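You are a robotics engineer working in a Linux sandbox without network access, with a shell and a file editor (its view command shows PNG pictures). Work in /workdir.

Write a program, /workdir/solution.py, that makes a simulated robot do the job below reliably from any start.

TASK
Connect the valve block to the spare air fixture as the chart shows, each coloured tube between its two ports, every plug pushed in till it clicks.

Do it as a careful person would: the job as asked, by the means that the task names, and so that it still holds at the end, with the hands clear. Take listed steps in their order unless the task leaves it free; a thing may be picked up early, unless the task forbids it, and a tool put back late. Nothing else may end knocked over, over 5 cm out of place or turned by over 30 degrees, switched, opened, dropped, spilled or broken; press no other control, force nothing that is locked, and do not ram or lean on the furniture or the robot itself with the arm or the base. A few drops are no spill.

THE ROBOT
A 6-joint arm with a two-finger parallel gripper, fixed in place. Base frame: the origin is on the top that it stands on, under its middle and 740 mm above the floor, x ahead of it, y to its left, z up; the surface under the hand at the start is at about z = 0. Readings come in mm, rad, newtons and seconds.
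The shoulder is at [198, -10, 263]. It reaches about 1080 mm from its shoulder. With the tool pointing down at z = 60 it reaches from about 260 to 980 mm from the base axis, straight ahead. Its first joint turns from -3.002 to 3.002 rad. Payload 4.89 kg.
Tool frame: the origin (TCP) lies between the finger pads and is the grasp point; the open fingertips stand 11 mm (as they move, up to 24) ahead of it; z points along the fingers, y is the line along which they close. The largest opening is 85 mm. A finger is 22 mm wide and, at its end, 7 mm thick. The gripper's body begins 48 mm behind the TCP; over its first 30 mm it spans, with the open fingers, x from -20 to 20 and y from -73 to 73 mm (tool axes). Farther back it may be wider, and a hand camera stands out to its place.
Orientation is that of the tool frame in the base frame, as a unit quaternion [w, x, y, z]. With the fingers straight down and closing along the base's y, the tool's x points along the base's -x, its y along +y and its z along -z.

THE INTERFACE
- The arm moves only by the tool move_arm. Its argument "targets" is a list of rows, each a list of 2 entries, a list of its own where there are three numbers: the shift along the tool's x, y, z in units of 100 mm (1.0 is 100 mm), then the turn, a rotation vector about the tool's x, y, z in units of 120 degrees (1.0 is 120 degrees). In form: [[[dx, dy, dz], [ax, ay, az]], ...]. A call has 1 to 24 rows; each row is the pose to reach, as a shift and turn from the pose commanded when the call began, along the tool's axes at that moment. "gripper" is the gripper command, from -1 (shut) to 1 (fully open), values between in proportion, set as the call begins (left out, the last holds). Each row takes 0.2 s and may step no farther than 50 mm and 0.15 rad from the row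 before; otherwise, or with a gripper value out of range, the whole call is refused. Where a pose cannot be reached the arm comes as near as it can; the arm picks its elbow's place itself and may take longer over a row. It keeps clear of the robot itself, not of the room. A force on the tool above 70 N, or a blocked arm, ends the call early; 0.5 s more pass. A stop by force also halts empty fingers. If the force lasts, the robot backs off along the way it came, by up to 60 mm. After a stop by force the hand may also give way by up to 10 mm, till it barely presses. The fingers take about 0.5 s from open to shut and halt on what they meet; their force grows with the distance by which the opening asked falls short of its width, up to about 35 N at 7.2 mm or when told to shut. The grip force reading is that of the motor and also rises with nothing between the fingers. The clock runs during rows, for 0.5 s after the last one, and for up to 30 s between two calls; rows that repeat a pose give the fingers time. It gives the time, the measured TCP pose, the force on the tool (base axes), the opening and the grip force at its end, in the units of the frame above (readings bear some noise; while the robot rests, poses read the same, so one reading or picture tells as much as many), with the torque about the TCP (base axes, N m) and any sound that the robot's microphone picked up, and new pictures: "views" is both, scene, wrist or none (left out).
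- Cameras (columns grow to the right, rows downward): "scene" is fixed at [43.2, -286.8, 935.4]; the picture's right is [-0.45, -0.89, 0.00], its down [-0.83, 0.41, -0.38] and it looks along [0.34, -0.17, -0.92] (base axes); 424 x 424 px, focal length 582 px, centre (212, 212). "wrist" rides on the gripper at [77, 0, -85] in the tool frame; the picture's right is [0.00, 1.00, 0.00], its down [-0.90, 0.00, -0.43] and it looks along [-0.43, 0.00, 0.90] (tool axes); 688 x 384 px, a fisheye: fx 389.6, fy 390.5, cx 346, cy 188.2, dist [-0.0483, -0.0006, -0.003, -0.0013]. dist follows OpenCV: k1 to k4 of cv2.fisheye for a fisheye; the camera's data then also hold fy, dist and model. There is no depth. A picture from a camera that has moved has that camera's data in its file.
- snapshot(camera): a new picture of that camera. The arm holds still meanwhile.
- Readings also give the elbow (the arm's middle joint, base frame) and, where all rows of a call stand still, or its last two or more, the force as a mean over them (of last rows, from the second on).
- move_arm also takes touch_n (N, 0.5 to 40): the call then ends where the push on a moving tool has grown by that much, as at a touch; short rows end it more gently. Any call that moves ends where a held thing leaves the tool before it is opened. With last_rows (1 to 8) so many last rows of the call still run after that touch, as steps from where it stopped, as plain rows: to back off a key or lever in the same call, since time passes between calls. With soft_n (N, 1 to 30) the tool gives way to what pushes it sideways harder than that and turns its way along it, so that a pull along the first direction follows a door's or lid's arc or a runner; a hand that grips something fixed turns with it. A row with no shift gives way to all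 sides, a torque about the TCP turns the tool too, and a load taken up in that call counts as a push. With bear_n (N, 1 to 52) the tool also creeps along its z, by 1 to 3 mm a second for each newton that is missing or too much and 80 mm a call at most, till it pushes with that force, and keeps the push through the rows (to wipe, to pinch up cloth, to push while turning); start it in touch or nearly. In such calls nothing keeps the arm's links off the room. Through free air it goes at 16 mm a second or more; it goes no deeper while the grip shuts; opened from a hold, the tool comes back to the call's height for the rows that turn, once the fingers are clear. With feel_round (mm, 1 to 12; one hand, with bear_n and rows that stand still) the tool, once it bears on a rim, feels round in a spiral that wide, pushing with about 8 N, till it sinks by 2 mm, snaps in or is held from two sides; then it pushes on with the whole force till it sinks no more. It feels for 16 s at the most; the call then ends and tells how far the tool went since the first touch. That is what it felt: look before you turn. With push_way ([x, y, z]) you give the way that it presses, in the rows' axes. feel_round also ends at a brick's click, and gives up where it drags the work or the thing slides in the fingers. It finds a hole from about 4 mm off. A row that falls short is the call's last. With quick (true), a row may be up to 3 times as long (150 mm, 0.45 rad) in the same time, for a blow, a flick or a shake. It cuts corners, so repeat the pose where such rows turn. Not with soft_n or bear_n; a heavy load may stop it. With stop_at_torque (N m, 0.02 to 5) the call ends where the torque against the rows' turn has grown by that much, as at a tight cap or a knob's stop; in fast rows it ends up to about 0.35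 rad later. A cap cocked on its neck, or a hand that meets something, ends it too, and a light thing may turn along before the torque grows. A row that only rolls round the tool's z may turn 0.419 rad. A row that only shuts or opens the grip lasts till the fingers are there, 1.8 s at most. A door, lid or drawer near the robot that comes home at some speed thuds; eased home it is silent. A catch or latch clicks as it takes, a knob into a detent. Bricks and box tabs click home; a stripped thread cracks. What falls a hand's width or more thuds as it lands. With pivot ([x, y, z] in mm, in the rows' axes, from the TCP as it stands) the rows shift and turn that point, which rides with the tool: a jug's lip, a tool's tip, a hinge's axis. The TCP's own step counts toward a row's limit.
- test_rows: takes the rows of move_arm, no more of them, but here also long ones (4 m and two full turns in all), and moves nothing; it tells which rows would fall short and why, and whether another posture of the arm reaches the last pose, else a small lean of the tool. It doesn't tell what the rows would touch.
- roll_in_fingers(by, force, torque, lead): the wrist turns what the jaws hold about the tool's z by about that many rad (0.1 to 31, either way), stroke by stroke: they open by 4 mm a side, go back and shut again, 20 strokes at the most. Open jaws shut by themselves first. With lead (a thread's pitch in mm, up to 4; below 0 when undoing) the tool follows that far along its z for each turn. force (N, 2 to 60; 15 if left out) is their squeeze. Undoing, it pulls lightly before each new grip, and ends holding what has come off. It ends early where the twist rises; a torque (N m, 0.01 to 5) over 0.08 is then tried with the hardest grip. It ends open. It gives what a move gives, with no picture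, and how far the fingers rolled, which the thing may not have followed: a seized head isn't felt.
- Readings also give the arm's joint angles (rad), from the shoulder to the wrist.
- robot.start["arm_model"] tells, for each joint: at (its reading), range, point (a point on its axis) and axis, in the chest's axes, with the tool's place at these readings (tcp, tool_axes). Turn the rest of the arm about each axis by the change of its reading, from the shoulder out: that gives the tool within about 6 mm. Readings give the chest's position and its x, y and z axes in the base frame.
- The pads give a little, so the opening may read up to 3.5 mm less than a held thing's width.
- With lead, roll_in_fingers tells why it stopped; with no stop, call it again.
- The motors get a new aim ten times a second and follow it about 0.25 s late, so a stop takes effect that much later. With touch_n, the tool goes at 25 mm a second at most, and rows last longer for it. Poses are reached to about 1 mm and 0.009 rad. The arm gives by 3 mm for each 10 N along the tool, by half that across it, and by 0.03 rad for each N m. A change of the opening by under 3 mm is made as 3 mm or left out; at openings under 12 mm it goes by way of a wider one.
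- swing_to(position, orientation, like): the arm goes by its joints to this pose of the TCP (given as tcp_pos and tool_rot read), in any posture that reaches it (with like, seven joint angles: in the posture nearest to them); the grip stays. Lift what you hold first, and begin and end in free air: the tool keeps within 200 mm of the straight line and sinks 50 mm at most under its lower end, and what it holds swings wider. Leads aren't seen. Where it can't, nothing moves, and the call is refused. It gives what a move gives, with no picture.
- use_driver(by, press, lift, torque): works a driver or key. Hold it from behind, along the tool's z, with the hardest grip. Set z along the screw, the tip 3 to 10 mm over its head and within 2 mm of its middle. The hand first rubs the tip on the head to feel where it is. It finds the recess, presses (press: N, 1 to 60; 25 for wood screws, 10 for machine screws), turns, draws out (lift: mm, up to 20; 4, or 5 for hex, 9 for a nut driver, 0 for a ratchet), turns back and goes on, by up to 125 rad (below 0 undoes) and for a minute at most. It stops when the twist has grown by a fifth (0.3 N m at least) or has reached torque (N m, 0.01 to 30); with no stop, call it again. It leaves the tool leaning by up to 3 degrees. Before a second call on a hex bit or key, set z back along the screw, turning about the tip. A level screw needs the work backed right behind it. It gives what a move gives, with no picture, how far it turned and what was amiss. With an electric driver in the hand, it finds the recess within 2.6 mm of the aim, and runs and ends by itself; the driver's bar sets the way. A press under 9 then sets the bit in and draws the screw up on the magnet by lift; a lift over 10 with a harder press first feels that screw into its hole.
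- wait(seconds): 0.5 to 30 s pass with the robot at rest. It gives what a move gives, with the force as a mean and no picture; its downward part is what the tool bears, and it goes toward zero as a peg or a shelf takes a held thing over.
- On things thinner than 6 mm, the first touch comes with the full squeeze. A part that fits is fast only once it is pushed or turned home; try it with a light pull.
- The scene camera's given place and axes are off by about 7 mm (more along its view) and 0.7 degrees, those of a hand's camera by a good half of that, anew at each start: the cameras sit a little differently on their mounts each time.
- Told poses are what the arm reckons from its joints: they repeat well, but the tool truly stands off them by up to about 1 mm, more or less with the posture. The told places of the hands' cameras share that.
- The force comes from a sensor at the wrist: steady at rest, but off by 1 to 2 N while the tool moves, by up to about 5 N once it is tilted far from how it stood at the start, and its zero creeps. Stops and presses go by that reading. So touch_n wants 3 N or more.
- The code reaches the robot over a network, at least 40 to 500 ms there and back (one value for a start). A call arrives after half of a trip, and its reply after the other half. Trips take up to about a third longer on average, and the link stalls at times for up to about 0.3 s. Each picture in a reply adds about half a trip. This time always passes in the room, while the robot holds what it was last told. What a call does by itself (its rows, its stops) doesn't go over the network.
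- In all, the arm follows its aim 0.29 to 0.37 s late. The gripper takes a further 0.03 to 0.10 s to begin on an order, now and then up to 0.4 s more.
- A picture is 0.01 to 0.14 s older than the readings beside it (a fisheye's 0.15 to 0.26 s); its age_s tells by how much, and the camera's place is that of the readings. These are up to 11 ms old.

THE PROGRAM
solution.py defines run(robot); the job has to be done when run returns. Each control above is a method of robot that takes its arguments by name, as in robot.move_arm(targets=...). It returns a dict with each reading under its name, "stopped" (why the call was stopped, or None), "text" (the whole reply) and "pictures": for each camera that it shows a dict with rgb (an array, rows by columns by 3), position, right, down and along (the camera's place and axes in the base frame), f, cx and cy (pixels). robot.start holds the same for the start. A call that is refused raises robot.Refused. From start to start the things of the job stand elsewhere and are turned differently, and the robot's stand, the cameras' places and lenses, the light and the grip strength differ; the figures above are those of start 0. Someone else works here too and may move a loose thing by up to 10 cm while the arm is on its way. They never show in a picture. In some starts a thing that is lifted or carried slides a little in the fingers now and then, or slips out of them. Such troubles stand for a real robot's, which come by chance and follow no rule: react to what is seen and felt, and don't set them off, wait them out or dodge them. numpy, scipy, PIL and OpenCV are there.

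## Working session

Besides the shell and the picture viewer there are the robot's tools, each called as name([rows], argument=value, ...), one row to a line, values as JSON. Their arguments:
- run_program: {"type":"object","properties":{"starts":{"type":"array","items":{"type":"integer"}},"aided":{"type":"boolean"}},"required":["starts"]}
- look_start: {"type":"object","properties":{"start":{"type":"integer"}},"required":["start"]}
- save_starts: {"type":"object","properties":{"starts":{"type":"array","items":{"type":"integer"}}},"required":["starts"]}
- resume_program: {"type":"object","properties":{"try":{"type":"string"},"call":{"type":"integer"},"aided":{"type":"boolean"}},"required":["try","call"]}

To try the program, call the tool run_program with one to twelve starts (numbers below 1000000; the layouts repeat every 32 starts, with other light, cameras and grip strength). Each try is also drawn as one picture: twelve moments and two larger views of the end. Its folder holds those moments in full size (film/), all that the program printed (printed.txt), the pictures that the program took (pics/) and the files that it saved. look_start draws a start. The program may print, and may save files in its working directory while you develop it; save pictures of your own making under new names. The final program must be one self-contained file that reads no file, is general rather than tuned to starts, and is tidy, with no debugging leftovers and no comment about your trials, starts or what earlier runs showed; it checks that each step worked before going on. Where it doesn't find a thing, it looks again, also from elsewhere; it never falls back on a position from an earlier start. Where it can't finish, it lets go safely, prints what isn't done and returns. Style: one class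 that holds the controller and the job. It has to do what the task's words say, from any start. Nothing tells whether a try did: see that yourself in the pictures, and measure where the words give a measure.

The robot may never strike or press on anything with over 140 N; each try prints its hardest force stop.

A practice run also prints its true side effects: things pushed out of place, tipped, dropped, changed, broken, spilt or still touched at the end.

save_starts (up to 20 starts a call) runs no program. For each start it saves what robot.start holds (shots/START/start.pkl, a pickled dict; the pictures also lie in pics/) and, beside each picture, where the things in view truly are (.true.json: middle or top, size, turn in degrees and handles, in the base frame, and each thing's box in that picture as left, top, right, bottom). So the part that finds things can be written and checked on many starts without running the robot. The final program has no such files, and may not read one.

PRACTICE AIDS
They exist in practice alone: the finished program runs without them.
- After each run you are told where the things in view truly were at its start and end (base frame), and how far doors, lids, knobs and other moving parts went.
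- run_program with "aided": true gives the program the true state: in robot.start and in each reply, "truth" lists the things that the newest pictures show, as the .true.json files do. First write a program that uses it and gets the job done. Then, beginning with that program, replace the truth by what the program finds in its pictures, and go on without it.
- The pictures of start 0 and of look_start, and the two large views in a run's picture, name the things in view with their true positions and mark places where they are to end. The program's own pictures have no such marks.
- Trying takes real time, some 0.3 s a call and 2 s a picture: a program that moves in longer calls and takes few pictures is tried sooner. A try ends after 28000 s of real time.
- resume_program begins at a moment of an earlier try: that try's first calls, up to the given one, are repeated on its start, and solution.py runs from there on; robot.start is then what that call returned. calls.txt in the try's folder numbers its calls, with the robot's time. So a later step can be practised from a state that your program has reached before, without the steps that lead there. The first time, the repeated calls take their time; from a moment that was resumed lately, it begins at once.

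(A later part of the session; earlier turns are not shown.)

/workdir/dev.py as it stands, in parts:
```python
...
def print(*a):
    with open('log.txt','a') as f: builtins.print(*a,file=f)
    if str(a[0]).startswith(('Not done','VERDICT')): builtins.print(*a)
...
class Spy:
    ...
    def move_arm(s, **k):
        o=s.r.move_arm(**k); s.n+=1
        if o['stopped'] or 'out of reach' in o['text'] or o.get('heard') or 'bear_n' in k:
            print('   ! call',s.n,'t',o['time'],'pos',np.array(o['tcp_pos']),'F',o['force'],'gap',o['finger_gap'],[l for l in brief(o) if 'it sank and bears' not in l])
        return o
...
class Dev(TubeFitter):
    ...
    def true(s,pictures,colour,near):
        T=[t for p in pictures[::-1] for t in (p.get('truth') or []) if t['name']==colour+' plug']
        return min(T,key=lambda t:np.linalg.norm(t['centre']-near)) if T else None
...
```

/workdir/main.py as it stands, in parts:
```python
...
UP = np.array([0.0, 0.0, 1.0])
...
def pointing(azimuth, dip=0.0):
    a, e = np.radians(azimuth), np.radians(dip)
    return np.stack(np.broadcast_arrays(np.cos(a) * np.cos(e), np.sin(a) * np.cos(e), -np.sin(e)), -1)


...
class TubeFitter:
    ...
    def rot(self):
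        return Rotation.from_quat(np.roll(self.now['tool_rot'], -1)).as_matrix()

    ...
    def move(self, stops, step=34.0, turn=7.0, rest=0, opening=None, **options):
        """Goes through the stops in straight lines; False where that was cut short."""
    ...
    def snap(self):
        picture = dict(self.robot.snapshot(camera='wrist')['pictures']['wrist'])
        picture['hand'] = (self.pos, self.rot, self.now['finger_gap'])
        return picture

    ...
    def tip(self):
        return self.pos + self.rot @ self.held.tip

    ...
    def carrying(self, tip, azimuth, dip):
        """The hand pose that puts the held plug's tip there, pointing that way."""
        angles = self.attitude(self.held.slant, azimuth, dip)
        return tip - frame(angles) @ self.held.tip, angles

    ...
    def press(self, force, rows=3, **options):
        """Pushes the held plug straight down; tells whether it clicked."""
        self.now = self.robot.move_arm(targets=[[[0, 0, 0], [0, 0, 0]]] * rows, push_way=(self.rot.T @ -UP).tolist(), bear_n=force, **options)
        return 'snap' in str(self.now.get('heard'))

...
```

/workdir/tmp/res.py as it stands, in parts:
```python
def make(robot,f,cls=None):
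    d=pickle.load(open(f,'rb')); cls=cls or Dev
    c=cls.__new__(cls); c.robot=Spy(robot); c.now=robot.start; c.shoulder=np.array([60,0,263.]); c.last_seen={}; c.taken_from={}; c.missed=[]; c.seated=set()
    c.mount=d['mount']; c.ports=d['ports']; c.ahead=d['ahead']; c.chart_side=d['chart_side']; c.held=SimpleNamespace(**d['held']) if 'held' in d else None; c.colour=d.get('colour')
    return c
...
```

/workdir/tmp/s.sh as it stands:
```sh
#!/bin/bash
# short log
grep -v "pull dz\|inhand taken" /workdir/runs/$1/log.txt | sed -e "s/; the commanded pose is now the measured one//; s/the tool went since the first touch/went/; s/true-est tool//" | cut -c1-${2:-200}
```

```bash
cd /workdir && tmp/s.sh 030_start5 150 | grep -v "! call" | head -70; grep -n "LAY LOOSE" -A6 runs/030_start5/log.txt | cut -c1-220 | head -40
```

```text
survey True [-0.8 -0.1 -3.9  0.1 -0.2 -0. ] [[280.02350187679764, -543.413596385622, 53.18653571994023], [384.5349050056947, -543.607096073936, 57.431
chart None None
chart {'red': (1, 0), 'blue': (3, 1), 'yellow': (0, 2), 'black': (4, 3), 'white': (2, 4)} 13.0
== first white n 18 t 43.9
  find 3 white 330.0 n 25  1.00 [ 432. -290.    6.  343.    0.] err [-1.4  1.7  0.2] dip 0 | 0.98 [ 173. -214.    6.  164.    0.] err [1.3 1.9 0.2] di
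    plan [ 173. -214.    6.  164.    0.] None
  find 4 white 40.0 n 34  1.00 [ 433. -290.    6.  343.   -0.] err [-0.7  1.4  0.2] dip 0 
  take True n 40 slant 52.0 kind (52.0, 0, 0.0) depth 5.3 open 24.0 clut 0.0 gap 13.9 [15.  -0.  37.6]
    inhand over n 47  [ 0.7 -0.3  2.6] tilt 1 est 0
  push False n 67 az 230 tip-port [5.3 5.8 9.3] ang [230.   55.9   0.1]
  LAY LOOSE ('white', array([ 459.4, -298.4,    6.2]), np.float64(-17.224311711126404))
== first white n 75 t 199.6
  find 6 white 330.0 n 82  0.98 [ 163. -221.    6.  143.   -0.] err [0.8 1.8 0.2] dip 0 | 0.96 [ 409. -319.   12.    8.    5.] err [-0.1  3.1  5.1] di
    plan [ 163. -221.    6.  143.   -0.] None
    plan [ 409. -319.   12.    8.    5.] 21.9
  find 7 white 40.0 n 90  0.94 [ 410. -321.    6.  370.   -0.] err [0.6 1.2 0.2] dip -1 
    plan [ 410. -321.    6.  370.   -0.] 8.1
  ASIDE white
    plan [ 163. -221.    6.  143.   -0.] None
    plan [ 409. -319.   12.    8.    5.] 22.6
  find 8 white 40.0 n 106  0.97 [ 409. -321.    6.  370.   -0.] err [0.2 1.5 0.2] dip -1 
    plan [ 409. -321.    6.  370.   -0.] 9.8
  take False n 112 slant 60.0 kind (60.0, 0, 0.0) depth 5.3 open 24.0 clut 9.8 gap 24.5 
== first white n 112 t 267.8
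  find 9 white 330.0 n 119  0.99 [ 163. -221.    6.  143.   -0.] err [0.9 1.6 0.2] dip 0 | 0.98 [ 408. -320.   12.   13.  -16.] err [-1.4  2.3  8.5] d
    plan [ 163. -221.    6.  143.   -0.] None
    plan [ 408. -320.   12.   13.  -16.] 25.9
  find 10 white 40.0 n 127  0.97 [ 409. -321.    6.  369.   -0.] err [0.3 0.8 0.2] dip -1 
    plan [ 409. -321.    6.  369.   -0.] 9.6
  ASIDE white
    plan [ 163. -221.    6.  143.   -0.] None
    plan [ 408. -320.   12.   13.  -16.] 27.2
  find 11 white 40.0 n 143  0.96 [ 409. -321.    6.  370.   -0.] err [0.3 1.2 0.2] dip -1 
    plan [ 409. -321.    6.  370.   -0.] 10.9
  take False n 149 slant 60.0 kind (60.0, 0, 0.0) depth 5.3 open 24.0 clut 10.9 gap 24.0 
== first white n 149 t 336.5
  find 12 white 330.0 n 156  1.00 [ 164. -221.    8.  143.   -2.] err [1.2 1.6 2.1] dip 2 | 0.97 [ 408. -321.   12.   13.  -18.] err [-1.7  1.9  8.1] 
    plan [ 164. -221.    8.  143.   -2.] None
    plan [ 408. -321.   12.   13.  -18.] 25.7
  find 13 white 40.0 n 164  0.97 [ 409. -321.    6.  369.   -0.] err [-0.   0.8  0.2] dip -1 
    plan [ 409. -321.    6.  369.   -0.] 10.3
  ASIDE white
    plan [ 164. -221.    8.  143.   -2.] None
    plan [ 408. -321.   12.   13.  -18.] 27.6
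  find 14 white 40.0 n 180  0.97 [ 409. -321.    6.  369.   -0.] err [0.  0.7 0.2] dip -1 
    plan [ 409. -321.    6.  369.   -0.] 12.3
  take False n 186 slant 75.0 kind (75.0, 0, 0.0) depth 5.3 open 24.0 clut 12.3 gap 24.0 
== first white n 186 t 406.1
  find 15 white 330.0 n 193  0.99 [ 163. -221.    6.  143.   -0.] err [0.9 1.7 0.2] dip 0 | 0.98 [ 408. -321.   11.    8.   12.] err [-1.6  1.3  3.4] 
    plan [ 163. -221.    6.  143.   -0.] None
    plan [ 408. -321.   11.    8.   12.] 29.0
  find 16 white 40.0 n 201  0.97 [ 409. -321.    6.  371.   -0.] err [-0.   1.6  0.2] dip -1 
    plan [ 409. -321.    6.  371.   -0.] 12.3
  ASIDE white
    plan [ 163. -221.    6.  143.   -0.] None
    plan [ 408. -321.   11.    8.   12.] 30.4
  find 17 white 40.0 n 217  0.98 [ 409. -322.    6.  368.   -0.] err [0.1 0.5 0.2] dip -1 
    plan [ 409. -322.    6.  368.   -0.] 12.8
  take False n 223 slant 110.0 kind (110.0, 0, 0.0) depth 5.3 open 24.0 clut 12.8 gap 24.5 
== first white n 223 t 474.8
  find 18 white 330.0 n 230  0.99 [ 163. -221.    8.  143.   -3.] err [1.1 1.5 2.2] dip 3 | 0.99 [ 408. -321.   11.   13.  -20.] err [-1.5  2.1  8.1] 
    plan [ 163. -221.    8.  143.   -3.] None
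    plan [ 408. -321.   11.   13.  -20.] 26.2
  find 19 white 40.0 n 238  0.98 [ 409. -322.    6.  369.   -0.] err [0.3 0.8 0.2] dip -1 
    plan [ 409. -322.    6.  369.   -0.] 10.6
  ASIDE white
    plan [ 163. -221.    8.  143.   -3.] None
    plan [ 408. -321.   11.   13.  -20.] 26.2
  find 20 white 40.0 n 254  0.98 [ 409. -322.    6.  369.   -0.] err [0.  0.5 0.2] dip -1 
    plan [ 409. -322.    6.  369.   -0.] 10.7
19:  LAY LOOSE ('white', array([ 459.4, -298.4,    6.2]), np.float64(-17.224311711126404))
20-   ! call 71 t 193.4 pos [ 273.1 -241.4  199.6] F [-0.6, 0.7, -0.2] gap 12.4 ["out of reach, approached as far as the arm can: row 1 (row 1: the arm would meet the robot's body; short by 18"]
21-   ! call 72 t 194.6 pos [ 273.1 -241.4  199.6] F [-0.3, 1.0, 0.0] gap 12.4 ["out of reach, approached as far as the arm can: row 1 (row 1: the arm would meet the robot's body; short by 5."]
22-   ! call 73 t 196.2 pos [ 273.  -241.4  199.6] F [-0.9, 1.0, -0.4] gap 21.2 ['heard: thud']
23-== first white n 75 t 199.6
24-  find 6 white 330.0 n 82  0.98 [ 163. -221.    6.  143.   -0.] err [0.8 1.8 0.2] dip 0 | 0.96 [ 409. -319.   12.    8.    5.] err [-0.1  3.1  5.1] dip 4 
25-    plan [ 163. -221.    6.  143.   -0.] None
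--
216:  LAY LOOSE ('white', array([ 436.2, -317.6,    6.2]), np.float64(8.519910067285252))
217-   ! call 699 t 1459.1 pos [ 205.4 -352.2  260.4] F [-0.5, 0.4, 0.1] gap 12.4 ["out of reach, approached as far as the arm can: row 18 (row 18: the arm would meet the robot's body; short by "]
218-   ! call 700 t 1460.3 pos [ 205.4 -352.1  260.4] F [-0.7, 0.6, 0.0] gap 12.4 ["out of reach, approached as far as the arm can: row 1 (row 1: the arm would meet the robot's body; short by 5."]
219-   ! call 701 t 1461.9 pos [ 205.3 -352.1  260.3] F [-0.3, 0.0, 0.2] gap 21.2 ['heard: thud']
220-   ! call 702 t 1463.1 pos [ 205.3 -352.1  260.3] F [-0.2, 0.4, 0.0] gap 21.2 ["out of reach, approached as far as the arm can: row 1 (row 1: the arm would meet the robot's body; short by 12"]
221-== first white n 703 t 1464.7
222-  find 56 white 330.0 n 710  0.89 [ 104. -320.   10.  190.   -2.] err [2.5 2.2 3.8] dip 2 | 0.72 [ 366. -301.    8.  321.    2.] err [-1.1  2.5  0.9] dip 2 
--
232:  LAY LOOSE ('white', array([  75.6, -325.8,    6.2]), np.float64(190.10231177339267))
233-== first white n 747 t 1563.6
234-  find 59 white 330.0 n 756  0.79 [ 104. -315.   10.  198.   17.] err [1.2 3.3 1.2] dip 3 | 0.73 [ 352. -233.    8.  334.   -3.] err [-0.8  2.4  2.5] dip 3 
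235-    plan [ 352. -233.    8.  334.   -3.] None
236-  find 60 white 40.0 n 769  1.00 [ 104. -316.    9.  199.   12.] err [1.  2.5 0.7] dip -2 
237-  take True n 774 slant 52.0 kind (52.0, 0, 0.0) depth 7.5 open 24.0 clut 0.0 gap 13.9 [17.6 -0.  36.7]
238-    inhand over n 780 true-est tool [ 1.7 -1.   3.4] tilt 1 est 0
--
252:  LAY LOOSE ('white', array([  78.5, -324.9,    3.7]), np.float64(199.1511168543617))
253-== first white n 811 t 1734.2
254-  find 62 white 330.0 n 820  0.85 [ 105. -305.   13.  215.   15.] err [1.4 3.4 2.8] dip -2 | 0.71 [ 349. -221.    6.  332.    0.] err [-1.   2.9 -0.8] dip 0 
255-    plan [ 349. -221.    6.  332.    0.] None
256-  find 63 white 40.0 n 833  0.91 [ 104. -306.    9.  216.   14.] err [ 1.2  2.  -0.8] dip -3 
257-    plan [ 104. -306.    9.  216.   14.] None
258-  ASIDE white
--
261:  LAY LOOSE ('white', array([ 129.8, -713.2,    0. ]), np.float64(179.93144228795308))
262-== first white n 869 t 1829.1
263-  find 65 white 330.0 n 876  0.75 [ 419. -706.    6.  322.    0.] err [ 0.1  1.6 -0.8] dip 0 | 0.58 [ 157. -703.   13.  204.   23.] err [1.4 1.7 3.1] dip 15 
264-  find 66 white 40.0 n 885  0.87 [ 158. -703.    7.  197.    7.] err [ 1.2  2.4 -0.5] dip -1 
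265-  take True n 890 slant 45.0 kind (45.0, 0, 0.0) depth 5.3 open 24.0 clut 0.0 gap 13.9 [12.2  0.  39.9]
266-    inhand over n 896 true-est tool [ 2.  -0.1  3.5] tilt 1 est 0
267-   ! call 898 t 1882.4 pos [ 268.3 -556.9   93.6] F [-1.0, 0.9, 1.5] gap 13.9 ['stopped in row 4: the force on the tool changed by as much as was asked; the commanded pose now lies on the ro']
--
```

```bash
cd /workdir && grep -n "inhand over\|  push\|take True" runs/030_start5/log.txt | cut -c1-150 | sed 's/true-est tool//' | head -70; sed -n 8,19p runs/030_start5/log.txt | cut -c1-170
```

```text
8:  take True n 40 slant 52.0 kind (52.0, 0, 0.0) depth 5.3 open 24.0 clut 0.0 gap 13.9 [15.  -0.  37.6]
9:    inhand over n 47  [ 0.7 -0.3  2.6] tilt 1 est 0
18:  push False n 67 az 230 tip-port [5.3 5.8 9.3] ang [230.   55.9   0.1]
139:  take True n 431 slant 45.0 kind (45.0, 0, 0.0) depth 5.3 open 24.0 clut 0.0 gap 13.9 [12.4  0.  40. ]
140:    inhand over n 438  [-1.7  0.   1. ] tilt 1 est 0
143:  push True n 442 az 200 tip-port [  1.   -0.5 -15.6] ang [199.7  50.3  -0.3]
146:  take True n 458 slant 35.0 kind (35.0, 0, 0.0) depth 10.0 open 24.0 clut 0.0 gap 13.6 [10.3  0.  38.6]
147:    inhand over n 462  [-0.5  0.3 -1.1] tilt 3 est 0
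150:  push True n 466 az 15 tip-port [ -0.5  -0.9 -16. ] ang [15.2 39.   0.3]
156:  take True n 490 slant 45.0 kind (45.0, 0, 0.0) depth 5.3 open 24.0 clut 0.0 gap 13.9 [12.7 -0.  40.4]
157:    inhand over n 496  [ 1.  -0.4  2.4] tilt 1 est 0
161:  push True n 503 az 195 tip-port [  0.4  -0.9 -16.4] ang [194.7  47.9  -0.5]
164:  take True n 519 slant 35.0 kind (35.0, 0, 0.0) depth 10.0 open 24.0 clut 0.0 gap 13.6 [11.6  0.  37.5]
165:    inhand over n 524  [ 0.8  0.3 -0.6] tilt 3 est 0
168:  push True n 528 az -15 tip-port [ -0.1  -1.4 -14.5] ang [-14.4  38.3   0.2]
174:  take True n 552 slant 45.0 kind (45.0, 0, 0.0) depth 5.3 open 24.0 clut 0.0 gap 13.9 [12.2  0.  39.9]
175:    inhand over n 559  [-0.5  0.4  1.1] tilt 1 est 0
178:  push True n 563 az 162 tip-port [  2.7  -3.  -15.8] ang [162.2  53.2   0.5]
181:  take True n 579 slant 35.0 kind (35.0, 0, 0.0) depth 10.0 open 24.0 clut 0.2 gap 13.6 [11.3  0.  38.4]
182:    inhand over n 584  [1.7 0.  0.9] tilt 4 est 0
186:  push True n 593 az 15 tip-port [ -1.8  -1.4 -13.2] ang [15.4 37.5  1.1]
191:  take True n 617 slant 45.0 kind (45.0, 0, 0.0) depth 5.3 open 24.0 clut 0.0 gap 13.9 [12.   0.  40.2]
192:    inhand over n 624  [-0.9 -0.2  1.6] tilt 1 est 0
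195:  push True n 628 az 165 tip-port [  3.   -2.8 -15.7] ang [165.1  53.5   0.6]
198:  take True n 644 slant 35.0 kind (35.0, 0, 0.0) depth 10.0 open 24.0 clut 0.0 gap 13.9 [11.3  0.  38.2]
199:    inhand over n 648  [-0.6  0.8  1.1] tilt 7 est 0
202:  push True n 652 az 15 tip-port [ -0.7  -1.4 -13.5] ang [14.8 39.2 -0.4]
208:  take True n 682 slant 45.0 kind (45.0, 0, 0.0) depth 5.3 open 24.0 clut 0.0 gap 13.9 [11.9 -0.  39.6]
209:    inhand over n 689  [ 1.8 -0.5  2.2] tilt 2 est 0
215:  push False n 696 az 230 tip-port [ 1.7  1.1 -2.1] ang [231.3  46.8   0.7]
225:  take True n 727 slant 45.0 kind (45.0, 0, 0.0) depth 5.3 open 24.0 clut 0.0 gap 13.9 [12.4  0.  39.9]
226:    inhand over n 733  [0.2 0.1 2.8] tilt 1 est 0
231:  push False n 740 az 230 tip-port [ 1.3  1.1 -2.3] ang [229.7  45.5   1.4]
237:  take True n 774 slant 52.0 kind (52.0, 0, 0.0) depth 7.5 open 24.0 clut 0.0 gap 13.9 [17.6 -0.  36.7]
238:    inhand over n 780  [ 1.7 -1.   3.4] tilt 1 est 0
251:  push False n 804 az 230 tip-port [1.7 1.2 0.2] ang [235.7  55.7   6.4]
260:  take True n 859 slant 75.0 kind (75.0, 0, 0.0) depth 10.0 open 24.0 clut 0.0 gap 12.4 [27.4 -0.  24. ]
265:  take True n 890 slant 45.0 kind (45.0, 0, 0.0) depth 5.3 open 24.0 clut 0.0 gap 13.9 [12.2  0.  39.9]
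266:    inhand over n 896  [ 2.  -0.1  3.5] tilt 1 est 0
280:  push False n 920 az 230 tip-port [ 2.8  3.1 -4.4] ang [231.   46.4   1.2]
285:  take True n 947 slant 45.0 kind (45.0, 0, 0.0) depth 7.5 open 24.0 clut 0.0 gap 13.9 [13.6 -0.  38.1]
286:    inhand over n 953  [ 2.5 -0.4  2.8] tilt 1 est 0
301:  push False n 977 az 230 tip-port [-0.3 -1.  -0.5] ang [230.6  44.3   1.5]
306:  take True n 1011 slant 45.0 kind (45.0, 0, 0.0) depth 10.0 open 24.0 clut 0.0 gap 13.3 [16.4 -0.  37. ]
307:    inhand over n 1018  [ 1.8 -1.4  2.6] tilt 1 est 0
320:  push False n 1042 az 230 tip-port [ 0.1 -0.2 -5.5] ang [230.4  45.2   1.3]
333:  take True n 1179 slant 75.0 kind (75.0, 0, 0.0) depth 5.3 open 24.0 clut 0.0 gap 12.4 [26.6 -0.  28.9]
338:  take True n 1210 slant 45.0 kind (45.0, 0, 0.0) depth 7.5 open 24.0 clut 0.0 gap 12.4 [13.6 -0.  39.1]
339:    inhand over n 1216  [ 1.9 -0.3  1.4] tilt 1 est 0
352:  push False n 1240 az 230 tip-port [ 0.8  0.7 -1. ] ang [231.2  45.5   1.1]
358:  take True n 1267 slant 45.0 kind (45.0, 0, 0.0) depth 5.3 open 24.0 clut 0.0 gap 13.6 [12.6  0.  40.1]
359:    inhand over n 1273  [ 0.8 -0.3  2.5] tilt 1 est 0
372:  push False n 1297 az 230 tip-port [-0.7 -0.5 -0.3] ang [230.8  45.7   2. ]
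380:  take True n 1331 slant 45.0 kind (45.0, 0, 0.0) depth 5.3 open 24.0 clut 0.0 gap 12.1 [11.8 -0.  40. ]
381:    inhand over n 1337  [ 1.5 -0.5  2.1] tilt 0 est 0
394:  push False n 1361 az 230 tip-port [ 0.9  0.3 -0.7] ang [232.9  46.    4.7]
404:  take True n 1418 slant 52.0 kind (52.0, 0, 0.0) depth 5.3 open 24.0 clut 0.0 gap 13.9 [15.5  0.  38.3]
405:    inhand over n 1425  [ 1.4 -0.4  4.2] tilt 3 est 0
415:  push False n 1445 az 230 tip-port [2.9 3.  9.9] ang [231.4  53.    1.5]
422:  take True n 1480 slant 60.0 kind (60.0, 0, 0.0) depth 5.3 open 24.0 clut 0.0 gap 12.4 [18.5  0.  35.1]
428:  take True n 1509 slant 45.0 kind (45.0, 0, 0.0) depth 10.0 open 24.0 clut 0.0 gap 13.9 [15.8 -0.  37.2]
429:    inhand over n 1515  [ 1.5 -0.4  2.1] tilt 5 est 0
431:  push False n 1517 az 230 tip-port [ 0.  -0.7  7.9] ang [230.1  45.6  -0. ]
437:  take True n 1544 slant 45.0 kind (45.0, 0, 0.0) depth 5.3 open 24.0 clut 0.0 gap 13.9 [12.4 -0.  40. ]
438:    inhand over n 1550  [ 1.2 -0.7  2.9] tilt 1 est 0
449:  push False n 1572 az 230 tip-port [ 0.9  1.1 -0.3] ang [231.4  45.7   1.2]
457:  take True n 1618 slant 60.0 kind (60.0, 0, 0.0) depth 5.3 open 24.0 clut 0.0 gap 13.6 [18.5  0.  34.9]
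463:  take True n 1656 slant 45.0 kind (45.0, 0, 0.0) depth 5.3 open 24.0 clut 0.0 gap 13.9 [12.6 -0.  39.8]
464:    inhand over n 1662  [ 2.1 -0.8  3.5] tilt 2 est 0
469:  push False n 1669 az 230 tip-port [ 0.7  0.5 -4.8] ang [229.1  44.9   0.9]
  take True n 40 slant 52.0 kind (52.0, 0, 0.0) depth 5.3 open 24.0 clut 0.0 gap 13.9 [15.  -0.  37.6]
    inhand over n 47 true-est tool [ 0.7 -0.3  2.6] tilt 1 est 0
   ! call 50 t 119.9 pos [ 269.4 -557.1   78.1] F [-2.2, -2.2, 1.0] gap 13.6 ['the tool went since the first touch: [1.7, 1.2, -11.6]']
   ! call 51 t 122.5 pos [ 269.1 -557.8   75.3] F [-3.2, -0.7, 27.0] gap 13.3 []
   ! call 52 t 125.1 pos [ 269.  -557.9   75.2] F [-3.0, 0.9, 33.4] gap 13.3 []
   ! call 56 t 139.1 pos [ 260.5 -560.1   70.4] F [-2.9, -0.5, 1.7] gap 12.4 ['the tool went since the first touch: [-7.1, -2.4, -12.2]']
   ! call 60 t 154.9 pos [ 270.3 -555.4   77.6] F [-2.4, -0.8, 1.9] gap 12.1 ['the tool went since the first touch: [1.9, 2.9, -5.0]']
   ! call 61 t 157.4 pos [ 270.1 -555.8   76.5] F [-1.8, 2.9, 24.6] gap 12.1 []
   ! call 62 t 160.0 pos [ 270.1 -555.9   76.3] F [-1.6, 4.6, 31.7] gap 12.1 []
   ! call 66 t 174.0 pos [ 271.5 -554.2   76.7] F [-2.3, -0.3, 2.1] gap 12.1 ['the tool went since the first touch: [2.7, 3.5, -4.8]']
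  push False n 67 az 230 tip-port [5.3 5.8 9.3] ang [230.   55.9   0.1]
  LAY LOOSE ('white', array([ 459.4, -298.4,    6.2]), np.float64(-17.224311711126404))
```

```bash
cd /workdir && cat > tmp/e7.py <<'E'

import os
def tr(c,tag,port,true=True):
    t=true and c.true([c.snap()],c.colour,c.tip)
    builtins.print(tag,'tip',c.tip-port,'ang',c.angles,'true',t and (t['centre'],t.get('tilt')),'F',c.now['force'],c.now['finger_gap'],c.now.get('heard'),c.now.get('the tool went since the first touch'))
def rock(c,port,az,steps):
    at=0.
    for force,off in steps:
        shift=c.rot.T@pointing(az)*(off-at); at=off
        c.now=c.robot.r.move_arm(targets=[[(shift/100*min(k/5,1)).tolist(),[0,0,0]] for k in range(1,8)],bear_n=force,push_way=(c.rot.T@-UP).tolist()); c.robot.n+=1
        tr(c,'   rock %d %.1f'%(force,off),port)
        if 'snap' in str(c.now.get('heard')): return True
def run(robot):
    k=int(open('/workdir/tmp/k').read()); open('/workdir/tmp/k','w').write(str(k+1))
    c=make(robot,'/workdir/tmp/st5.pkl'); port=c.ports[0,2]
    off,force,opt=eval(open('/workdir/tmp/variants').read())[k]
    builtins.print('variant',off,force,opt)
    if 'pivot' in opt: opt['pivot']=c.held.tip.tolist()
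    aim=port+off*pointing(230.)
    c.move([c.carrying(aim+[0,0,10],230.,90.)],step=3.,rest=2); c.move([c.carrying(aim+[0,0,1.5],230.,90.)],step=3.,rest=1,touch_n=5.)
    ok=c.press(force,feel_round=4.,**opt); tr(c,'felt',port)
    ok or rock(c,port,230.,((18,0),(18,2.5),(18,-2.5),(19,4.5),(19,-4.5),(25,0),(25,3),(25,-3)))
E
echo 0 > tmp/k; echo "[(2.3,20.,{}),(1.2,17.,{}),(1.2,20.,{'pivot':1}),(2.3,9.,{})]" > tmp/variants; cat main.py dev.py tmp/res.py tmp/e7.py > solution.py; ls runs | grep 030_start5
```

```text
030_start5
```

resume_program(try="030_start5", call=49, aided=true)

```text
start 5: the program ran to its end; ended at 120 s after 4 calls; force stops 0; side effects: white tube a is still touched; picture: runs/034_start5/film.png
truly, at the start (base frame, mm): red air tube middle [323.0, -340.0, 4.0]; red plug middle [467.0, -331.0, 6.0], turned -86.0 degrees; red plug middle [180.0, -353.0, 6.0], turned -86.0 degrees; blue air tube middle [268.0, -698.0, 4.0]; blue plug middle [412.0, -710.0, 6.0], turned -96.0 degrees; blue plug middle [125.0, -682.0, 6.0], turned -96.0 degrees; yellow air tube middle [345.0, -385.0, 4.0]; yellow plug middle [489.0, -379.0, 6.0], turned -87.0 degrees; yellow plug middle [201.0, -395.0, 6.0], turned -87.0 degrees; black air tube middle [308.0, -764.0, 4.0]; black plug middle [451.0, -785.0, 6.0], turned -99.0 degrees; black plug middle [166.0, -739.0, 6.0], turned -99.0 degrees; white air tube middle [303.0, -252.0, 4.0]; white plug middle [441.0, -294.0, 6.0], turned -106.0 degrees; white plug middle [164.0, -214.0, 6.0], turned -106.0 degrees
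truly, at the end (base frame, mm): red air tube middle [323.0, -340.0, 4.0]; red plug middle [467.0, -331.0, 6.0], turned -86.0 degrees; red plug middle [180.0, -353.0, 6.0], turned -86.0 degrees; blue air tube middle [268.0, -698.0, 4.0]; blue plug middle [412.0, -710.0, 6.0], turned -96.0 degrees; yellow air tube middle [345.0, -385.0, 4.0]; yellow plug middle [489.0, -379.0, 6.0], turned -87.0 degrees; yellow plug middle [201.0, -395.0, 6.0], turned -87.0 degrees; black air tube middle [308.0, -764.0, 4.0]; black plug middle [451.0, -785.0, 6.0], turned -99.0 degrees; white air tube middle [350.0, -472.0, 74.0]; white plug middle [280.0, -545.0, 59.0], turned 138.0 degrees; white plug middle [411.0, -364.0, 10.0], turned 150.0 degrees; tube chart middle [626.0, -531.0, 133.0], turned -90.0 degrees
variant 2.3 20.0 {}
felt tip [  1.1   0.6 -14.4] ang [230.2  60.3  -0.3] true ([280.0, -545.0, 59.0], 0) F [-2.5, -1.1, 1.4] 13.9 snap [-0.4, -1.0, -15.2]
```

resume_program(try="030_start5", call=49, aided=true)

```text
start 5: the program ran to its end; ended at 120 s after 4 calls; force stops 0; side effects: white tube a is still touched; picture: runs/035_start5/film.png
truly, at the start (base frame, mm): red air tube middle [323.0, -340.0, 4.0]; red plug middle [467.0, -331.0, 6.0], turned -86.0 degrees; red plug middle [180.0, -353.0, 6.0], turned -86.0 degrees; blue air tube middle [268.0, -698.0, 4.0]; blue plug middle [412.0, -710.0, 6.0], turned -96.0 degrees; blue plug middle [125.0, -682.0, 6.0], turned -96.0 degrees; yellow air tube middle [345.0, -385.0, 4.0]; yellow plug middle [489.0, -379.0, 6.0], turned -87.0 degrees; yellow plug middle [201.0, -395.0, 6.0], turned -87.0 degrees; black air tube middle [308.0, -764.0, 4.0]; black plug middle [451.0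, -785.0, 6.0], turned -99.0 degrees; black plug middle [166.0, -739.0, 6.0], turned -99.0 degrees; white air tube middle [303.0, -252.0, 4.0]; white plug middle [441.0, -294.0, 6.0], turned -106.0 degrees; white plug middle [164.0, -214.0, 6.0], turned -106.0 degrees
truly, at the end (base frame, mm): red air tube middle [323.0, -340.0, 4.0]; red plug middle [467.0, -331.0, 6.0], turned -86.0 degrees; red plug middle [180.0, -353.0, 6.0], turned -86.0 degrees; blue air tube middle [268.0, -698.0, 4.0]; blue plug middle [412.0, -710.0, 6.0], turned -96.0 degrees; yellow air tube middle [345.0, -385.0, 4.0]; yellow plug middle [489.0, -379.0, 6.0], turned -87.0 degrees; yellow plug middle [201.0, -395.0, 6.0], turned -87.0 degrees; black air tube middle [308.0, -764.0, 4.0]; black plug middle [451.0, -785.0, 6.0], turned -99.0 degrees; white air tube middle [349.0, -471.0, 73.0]; white plug middle [280.0, -545.0, 59.0], turned 139.0 degrees; white plug middle [411.0, -364.0, 10.0], turned 150.0 degrees; tube chart middle [626.0, -531.0, 133.0], turned -90.0 degrees
variant 1.2 17.0 {}
felt tip [ -0.1  -0.7 -13.2] ang [230.1  56.7  -0.3] true ([280.0, -545.0, 59.0], 0) F [-2.1, -0.2, 1.4] 13.9 snap [-0.5, -1.2, -12.2]
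```

resume_program(try="030_start5", call=49, aided=true)

```text
start 5: the program ran to its end; ended at 118 s after 4 calls; force stops 0; side effects: white tube a is still touched; picture: runs/036_start5/film.png
truly, at the start (base frame, mm): red air tube middle [323.0, -340.0, 4.0]; red plug middle [467.0, -331.0, 6.0], turned -86.0 degrees; red plug middle [180.0, -353.0, 6.0], turned -86.0 degrees; blue air tube middle [268.0, -698.0, 4.0]; blue plug middle [412.0, -710.0, 6.0], turned -96.0 degrees; blue plug middle [125.0, -682.0, 6.0], turned -96.0 degrees; yellow air tube middle [345.0, -385.0, 4.0]; yellow plug middle [489.0, -379.0, 6.0], turned -87.0 degrees; yellow plug middle [201.0, -395.0, 6.0], turned -87.0 degrees; black air tube middle [308.0, -764.0, 4.0]; black plug middle [451.0, -785.0, 6.0], turned -99.0 degrees; black plug middle [166.0, -739.0, 6.0], turned -99.0 degrees; white air tube middle [303.0, -252.0, 4.0]; white plug middle [441.0, -294.0, 6.0], turned -106.0 degrees; white plug middle [164.0, -214.0, 6.0], turned -106.0 degrees
truly, at the end (base frame, mm): red air tube middle [323.0, -340.0, 4.0]; red plug middle [467.0, -331.0, 6.0], turned -86.0 degrees; red plug middle [180.0, -353.0, 6.0], turned -86.0 degrees; blue air tube middle [268.0, -698.0, 4.0]; blue plug middle [412.0, -710.0, 6.0], turned -96.0 degrees; yellow air tube middle [345.0, -385.0, 4.0]; yellow plug middle [489.0, -379.0, 6.0], turned -87.0 degrees; yellow plug middle [201.0, -395.0, 6.0], turned -87.0 degrees; black air tube middle [308.0, -764.0, 4.0]; black plug middle [451.0, -785.0, 6.0], turned -99.0 degrees; white air tube middle [350.0, -472.0, 73.0]; white plug middle [280.0, -545.0, 59.0], turned 138.0 degrees; white plug middle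 [411.0, -364.0, 10.0], turned 150.0 degrees; tube chart middle [626.0, -531.0, 133.0], turned -90.0 degrees
variant 1.2 20.0 {'pivot': 1}
felt tip [ -1.1  -2.2 -12.6] ang [229.9  52.7  -0.1] true ([280.0, -545.0, 59.0], 1) F [-1.2, -0.2, 1.8] 13.9 snap [0.0, -0.8, -12.8]
```

resume_program(try="030_start5", call=49, aided=true)

```text
start 5: the program ran to its end; ended at 120 s after 6 calls; force stops 0; side effects: white tube a is still touched; picture: runs/037_start5/film.png
truly, at the start (base frame, mm): red air tube middle [323.0, -340.0, 4.0]; red plug middle [467.0, -331.0, 6.0], turned -86.0 degrees; red plug middle [180.0, -353.0, 6.0], turned -86.0 degrees; blue air tube middle [268.0, -698.0, 4.0]; blue plug middle [412.0, -710.0, 6.0], turned -96.0 degrees; blue plug middle [125.0, -682.0, 6.0], turned -96.0 degrees; yellow air tube middle [345.0, -385.0, 4.0]; yellow plug middle [489.0, -379.0, 6.0], turned -87.0 degrees; yellow plug middle [201.0, -395.0, 6.0], turned -87.0 degrees; black air tube middle [308.0, -764.0, 4.0]; black plug middle [451.0, -785.0, 6.0], turned -99.0 degrees; black plug middle [166.0, -739.0, 6.0], turned -99.0 degrees; white air tube middle [303.0, -252.0, 4.0]; white plug middle [441.0, -294.0, 6.0], turned -106.0 degrees; white plug middle [164.0, -214.0, 6.0], turned -106.0 degrees
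truly, at the end (base frame, mm): red air tube middle [323.0, -340.0, 4.0]; red plug middle [467.0, -331.0, 6.0], turned -86.0 degrees; red plug middle [180.0, -353.0, 6.0], turned -86.0 degrees; blue air tube middle [268.0, -698.0, 4.0]; blue plug middle [412.0, -710.0, 6.0], turned -96.0 degrees; yellow air tube middle [345.0, -385.0, 4.0]; yellow plug middle [489.0, -379.0, 6.0], turned -87.0 degrees; yellow plug middle [201.0, -395.0, 6.0], turned -87.0 degrees; black air tube middle [308.0, -764.0, 4.0]; black plug middle [451.0, -785.0, 6.0], turned -99.0 degrees; white air tube middle [349.0, -473.0, 75.0]; white plug middle [280.0, -545.0, 59.0], turned 139.0 degrees; white plug middle [409.0, -365.0, 11.0], turned 149.0 degrees; tube chart middle [626.0, -531.0, 133.0], turned -90.0 degrees
variant 2.3 9.0 {}
felt tip [-1.2 -2.2 -7.2] ang [230.1  53.3   0.1] true ([280.0, -545.0, 64.0], 0) F [-1.9, -0.7, 0.9] 13.9 None [-0.4, -0.5, -5.2]
   rock 18 0.0 tip [ -1.2  -2.4 -12.3] ang [230.1  53.9   0.1] true ([280.0, -545.0, 59.0], 1) F [-1.8, 2.9, 16.7] 13.9 snap None
```

```bash
cd /workdir && echo 0 > tmp/k; echo "[(-0.7,20.,{'pivot':1}),(4.0,20.,{'pivot':1}),(-2.0,20.,{'pivot':1})]" > tmp/variants
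```

```text
(no output)
```

resume_program(try="030_start5", call=49, aided=true)

```text
start 5: the program ran to its end; ended at 123 s after 4 calls; force stops 0; side effects: white tube a is still touched; picture: runs/038_start5/film.png
truly, at the start (base frame, mm): red air tube middle [323.0, -340.0, 4.0]; red plug middle [467.0, -331.0, 6.0], turned -86.0 degrees; red plug middle [180.0, -353.0, 6.0], turned -86.0 degrees; blue air tube middle [268.0, -698.0, 4.0]; blue plug middle [412.0, -710.0, 6.0], turned -96.0 degrees; blue plug middle [125.0, -682.0, 6.0], turned -96.0 degrees; yellow air tube middle [345.0, -385.0, 4.0]; yellow plug middle [489.0, -379.0, 6.0], turned -87.0 degrees; yellow plug middle [201.0, -395.0, 6.0], turned -87.0 degrees; black air tube middle [308.0, -764.0, 4.0]; black plug middle [451.0, -785.0, 6.0], turned -99.0 degrees; black plug middle [166.0, -739.0, 6.0], turned -99.0 degrees; white air tube middle [303.0, -252.0, 4.0]; white plug middle [441.0, -294.0, 6.0], turned -106.0 degrees; white plug middle [164.0, -214.0, 6.0], turned -106.0 degrees
truly, at the end (base frame, mm): red air tube middle [323.0, -340.0, 4.0]; red plug middle [467.0, -331.0, 6.0], turned -86.0 degrees; red plug middle [180.0, -353.0, 6.0], turned -86.0 degrees; blue air tube middle [268.0, -698.0, 4.0]; blue plug middle [412.0, -710.0, 6.0], turned -96.0 degrees; yellow air tube middle [345.0, -385.0, 4.0]; yellow plug middle [489.0, -379.0, 6.0], turned -87.0 degrees; yellow plug middle [201.0, -395.0, 6.0], turned -87.0 degrees; black air tube middle [308.0, -764.0, 4.0]; black plug middle [451.0, -785.0, 6.0], turned -99.0 degrees; white air tube middle [348.0, -468.0, 71.0]; white plug middle [280.0, -545.0, 59.0], turned 138.0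 degrees; white plug middle [412.0, -360.0, 10.0], turned 149.0 degrees; tube chart middle [626.0, -531.0, 133.0], turned -90.0 degrees
variant -0.7 20.0 {'pivot': 1}
felt tip [ -0.8  -1.7 -13.9] ang [229.8  53.2  -0. ] true ([280.0, -545.0, 59.0], 1) F [-1.5, -1.4, 2.0] 13.9 snap [-1.0, -2.9, -15.8]
```

resume_program(try="030_start5", call=49, aided=true)

```text
start 5: the program ran to its end; ended at 119 s after 4 calls; force stops 0; side effects: white tube a is still touched; picture: runs/039_start5/film.png
truly, at the start (base frame, mm): red air tube middle [323.0, -340.0, 4.0]; red plug middle [467.0, -331.0, 6.0], turned -86.0 degrees; red plug middle [180.0, -353.0, 6.0], turned -86.0 degrees; blue air tube middle [268.0, -698.0, 4.0]; blue plug middle [412.0, -710.0, 6.0], turned -96.0 degrees; blue plug middle [125.0, -682.0, 6.0], turned -96.0 degrees; yellow air tube middle [345.0, -385.0, 4.0]; yellow plug middle [489.0, -379.0, 6.0], turned -87.0 degrees; yellow plug middle [201.0, -395.0, 6.0], turned -87.0 degrees; black air tube middle [308.0, -764.0, 4.0]; black plug middle [451.0, -785.0, 6.0], turned -99.0 degrees; black plug middle [166.0, -739.0, 6.0], turned -99.0 degrees; white air tube middle [303.0, -252.0, 4.0]; white plug middle [441.0, -294.0, 6.0], turned -106.0 degrees; white plug middle [164.0, -214.0, 6.0], turned -106.0 degrees
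truly, at the end (base frame, mm): red air tube middle [323.0, -340.0, 4.0]; red plug middle [467.0, -331.0, 6.0], turned -86.0 degrees; red plug middle [180.0, -353.0, 6.0], turned -86.0 degrees; blue air tube middle [268.0, -698.0, 4.0]; blue plug middle [412.0, -710.0, 6.0], turned -96.0 degrees; yellow air tube middle [345.0, -385.0, 4.0]; yellow plug middle [489.0, -379.0, 6.0], turned -87.0 degrees; yellow plug middle [201.0, -395.0, 6.0], turned -87.0 degrees; black air tube middle [308.0, -764.0, 4.0]; black plug middle [451.0, -785.0, 6.0], turned -99.0 degrees; white air tube middle [349.0, -472.0, 74.0]; white plug middle [280.0, -545.0, 59.0], turned 138.0 degrees; white plug middle [410.0, -365.0, 11.0], turned 149.0 degrees; tube chart middle [626.0, -531.0, 133.0], turned -90.0 degrees
variant 4.0 20.0 {'pivot': 1}
felt tip [ -1.5  -2.6 -12.8] ang [229.9  52.6  -0. ] true ([280.0, -545.0, 59.0], 1) F [-1.6, -1.0, 1.4] 13.9 snap [0.4, -0.1, -13.3]
```

resume_program(try="030_start5", call=49, aided=true)

```text
start 5: the program ran to its end; ended at 124 s after 4 calls; force stops 0; side effects: white tube a is still touched; picture: runs/040_start5/film.png
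truly, at the start (base frame, mm): red air tube middle [323.0, -340.0, 4.0]; red plug middle [467.0, -331.0, 6.0], turned -86.0 degrees; red plug middle [180.0, -353.0, 6.0], turned -86.0 degrees; blue air tube middle [268.0, -698.0, 4.0]; blue plug middle [412.0, -710.0, 6.0], turned -96.0 degrees; blue plug middle [125.0, -682.0, 6.0], turned -96.0 degrees; yellow air tube middle [345.0, -385.0, 4.0]; yellow plug middle [489.0, -379.0, 6.0], turned -87.0 degrees; yellow plug middle [201.0, -395.0, 6.0], turned -87.0 degrees; black air tube middle [308.0, -764.0, 4.0]; black plug middle [451.0, -785.0, 6.0], turned -99.0 degrees; black plug middle [166.0, -739.0, 6.0], turned -99.0 degrees; white air tube middle [303.0, -252.0, 4.0]; white plug middle [441.0, -294.0, 6.0], turned -106.0 degrees; white plug middle [164.0, -214.0, 6.0], turned -106.0 degrees
truly, at the end (base frame, mm): red air tube middle [323.0, -340.0, 4.0]; red plug middle [467.0, -331.0, 6.0], turned -86.0 degrees; red plug middle [180.0, -353.0, 6.0], turned -86.0 degrees; blue air tube middle [268.0, -698.0, 4.0]; blue plug middle [412.0, -710.0, 6.0], turned -96.0 degrees; yellow air tube middle [345.0, -385.0, 4.0]; yellow plug middle [489.0, -379.0, 6.0], turned -87.0 degrees; yellow plug middle [201.0, -395.0, 6.0], turned -87.0 degrees; black air tube middle [308.0, -764.0, 4.0]; black plug middle [451.0, -785.0, 6.0], turned -99.0 degrees; white air tube middle [349.0, -468.0, 73.0]; white plug middle [280.0, -545.0, 59.0], turned 141.0 degrees; white plug middle [413.0, -362.0, 10.0], turned 148.0 degrees; tube chart middle [626.0, -531.0, 133.0], turned -90.0 degrees
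variant -2.0 20.0 {'pivot': 1}
felt tip [ -1.1  -1.9 -14.2] ang [229.7  52.7  -0.3] true ([280.0, -545.0, 59.0], 1) F [-2.2, -0.2, 1.8] 13.9 snap [-2.5, -3.5, -15.9]
```

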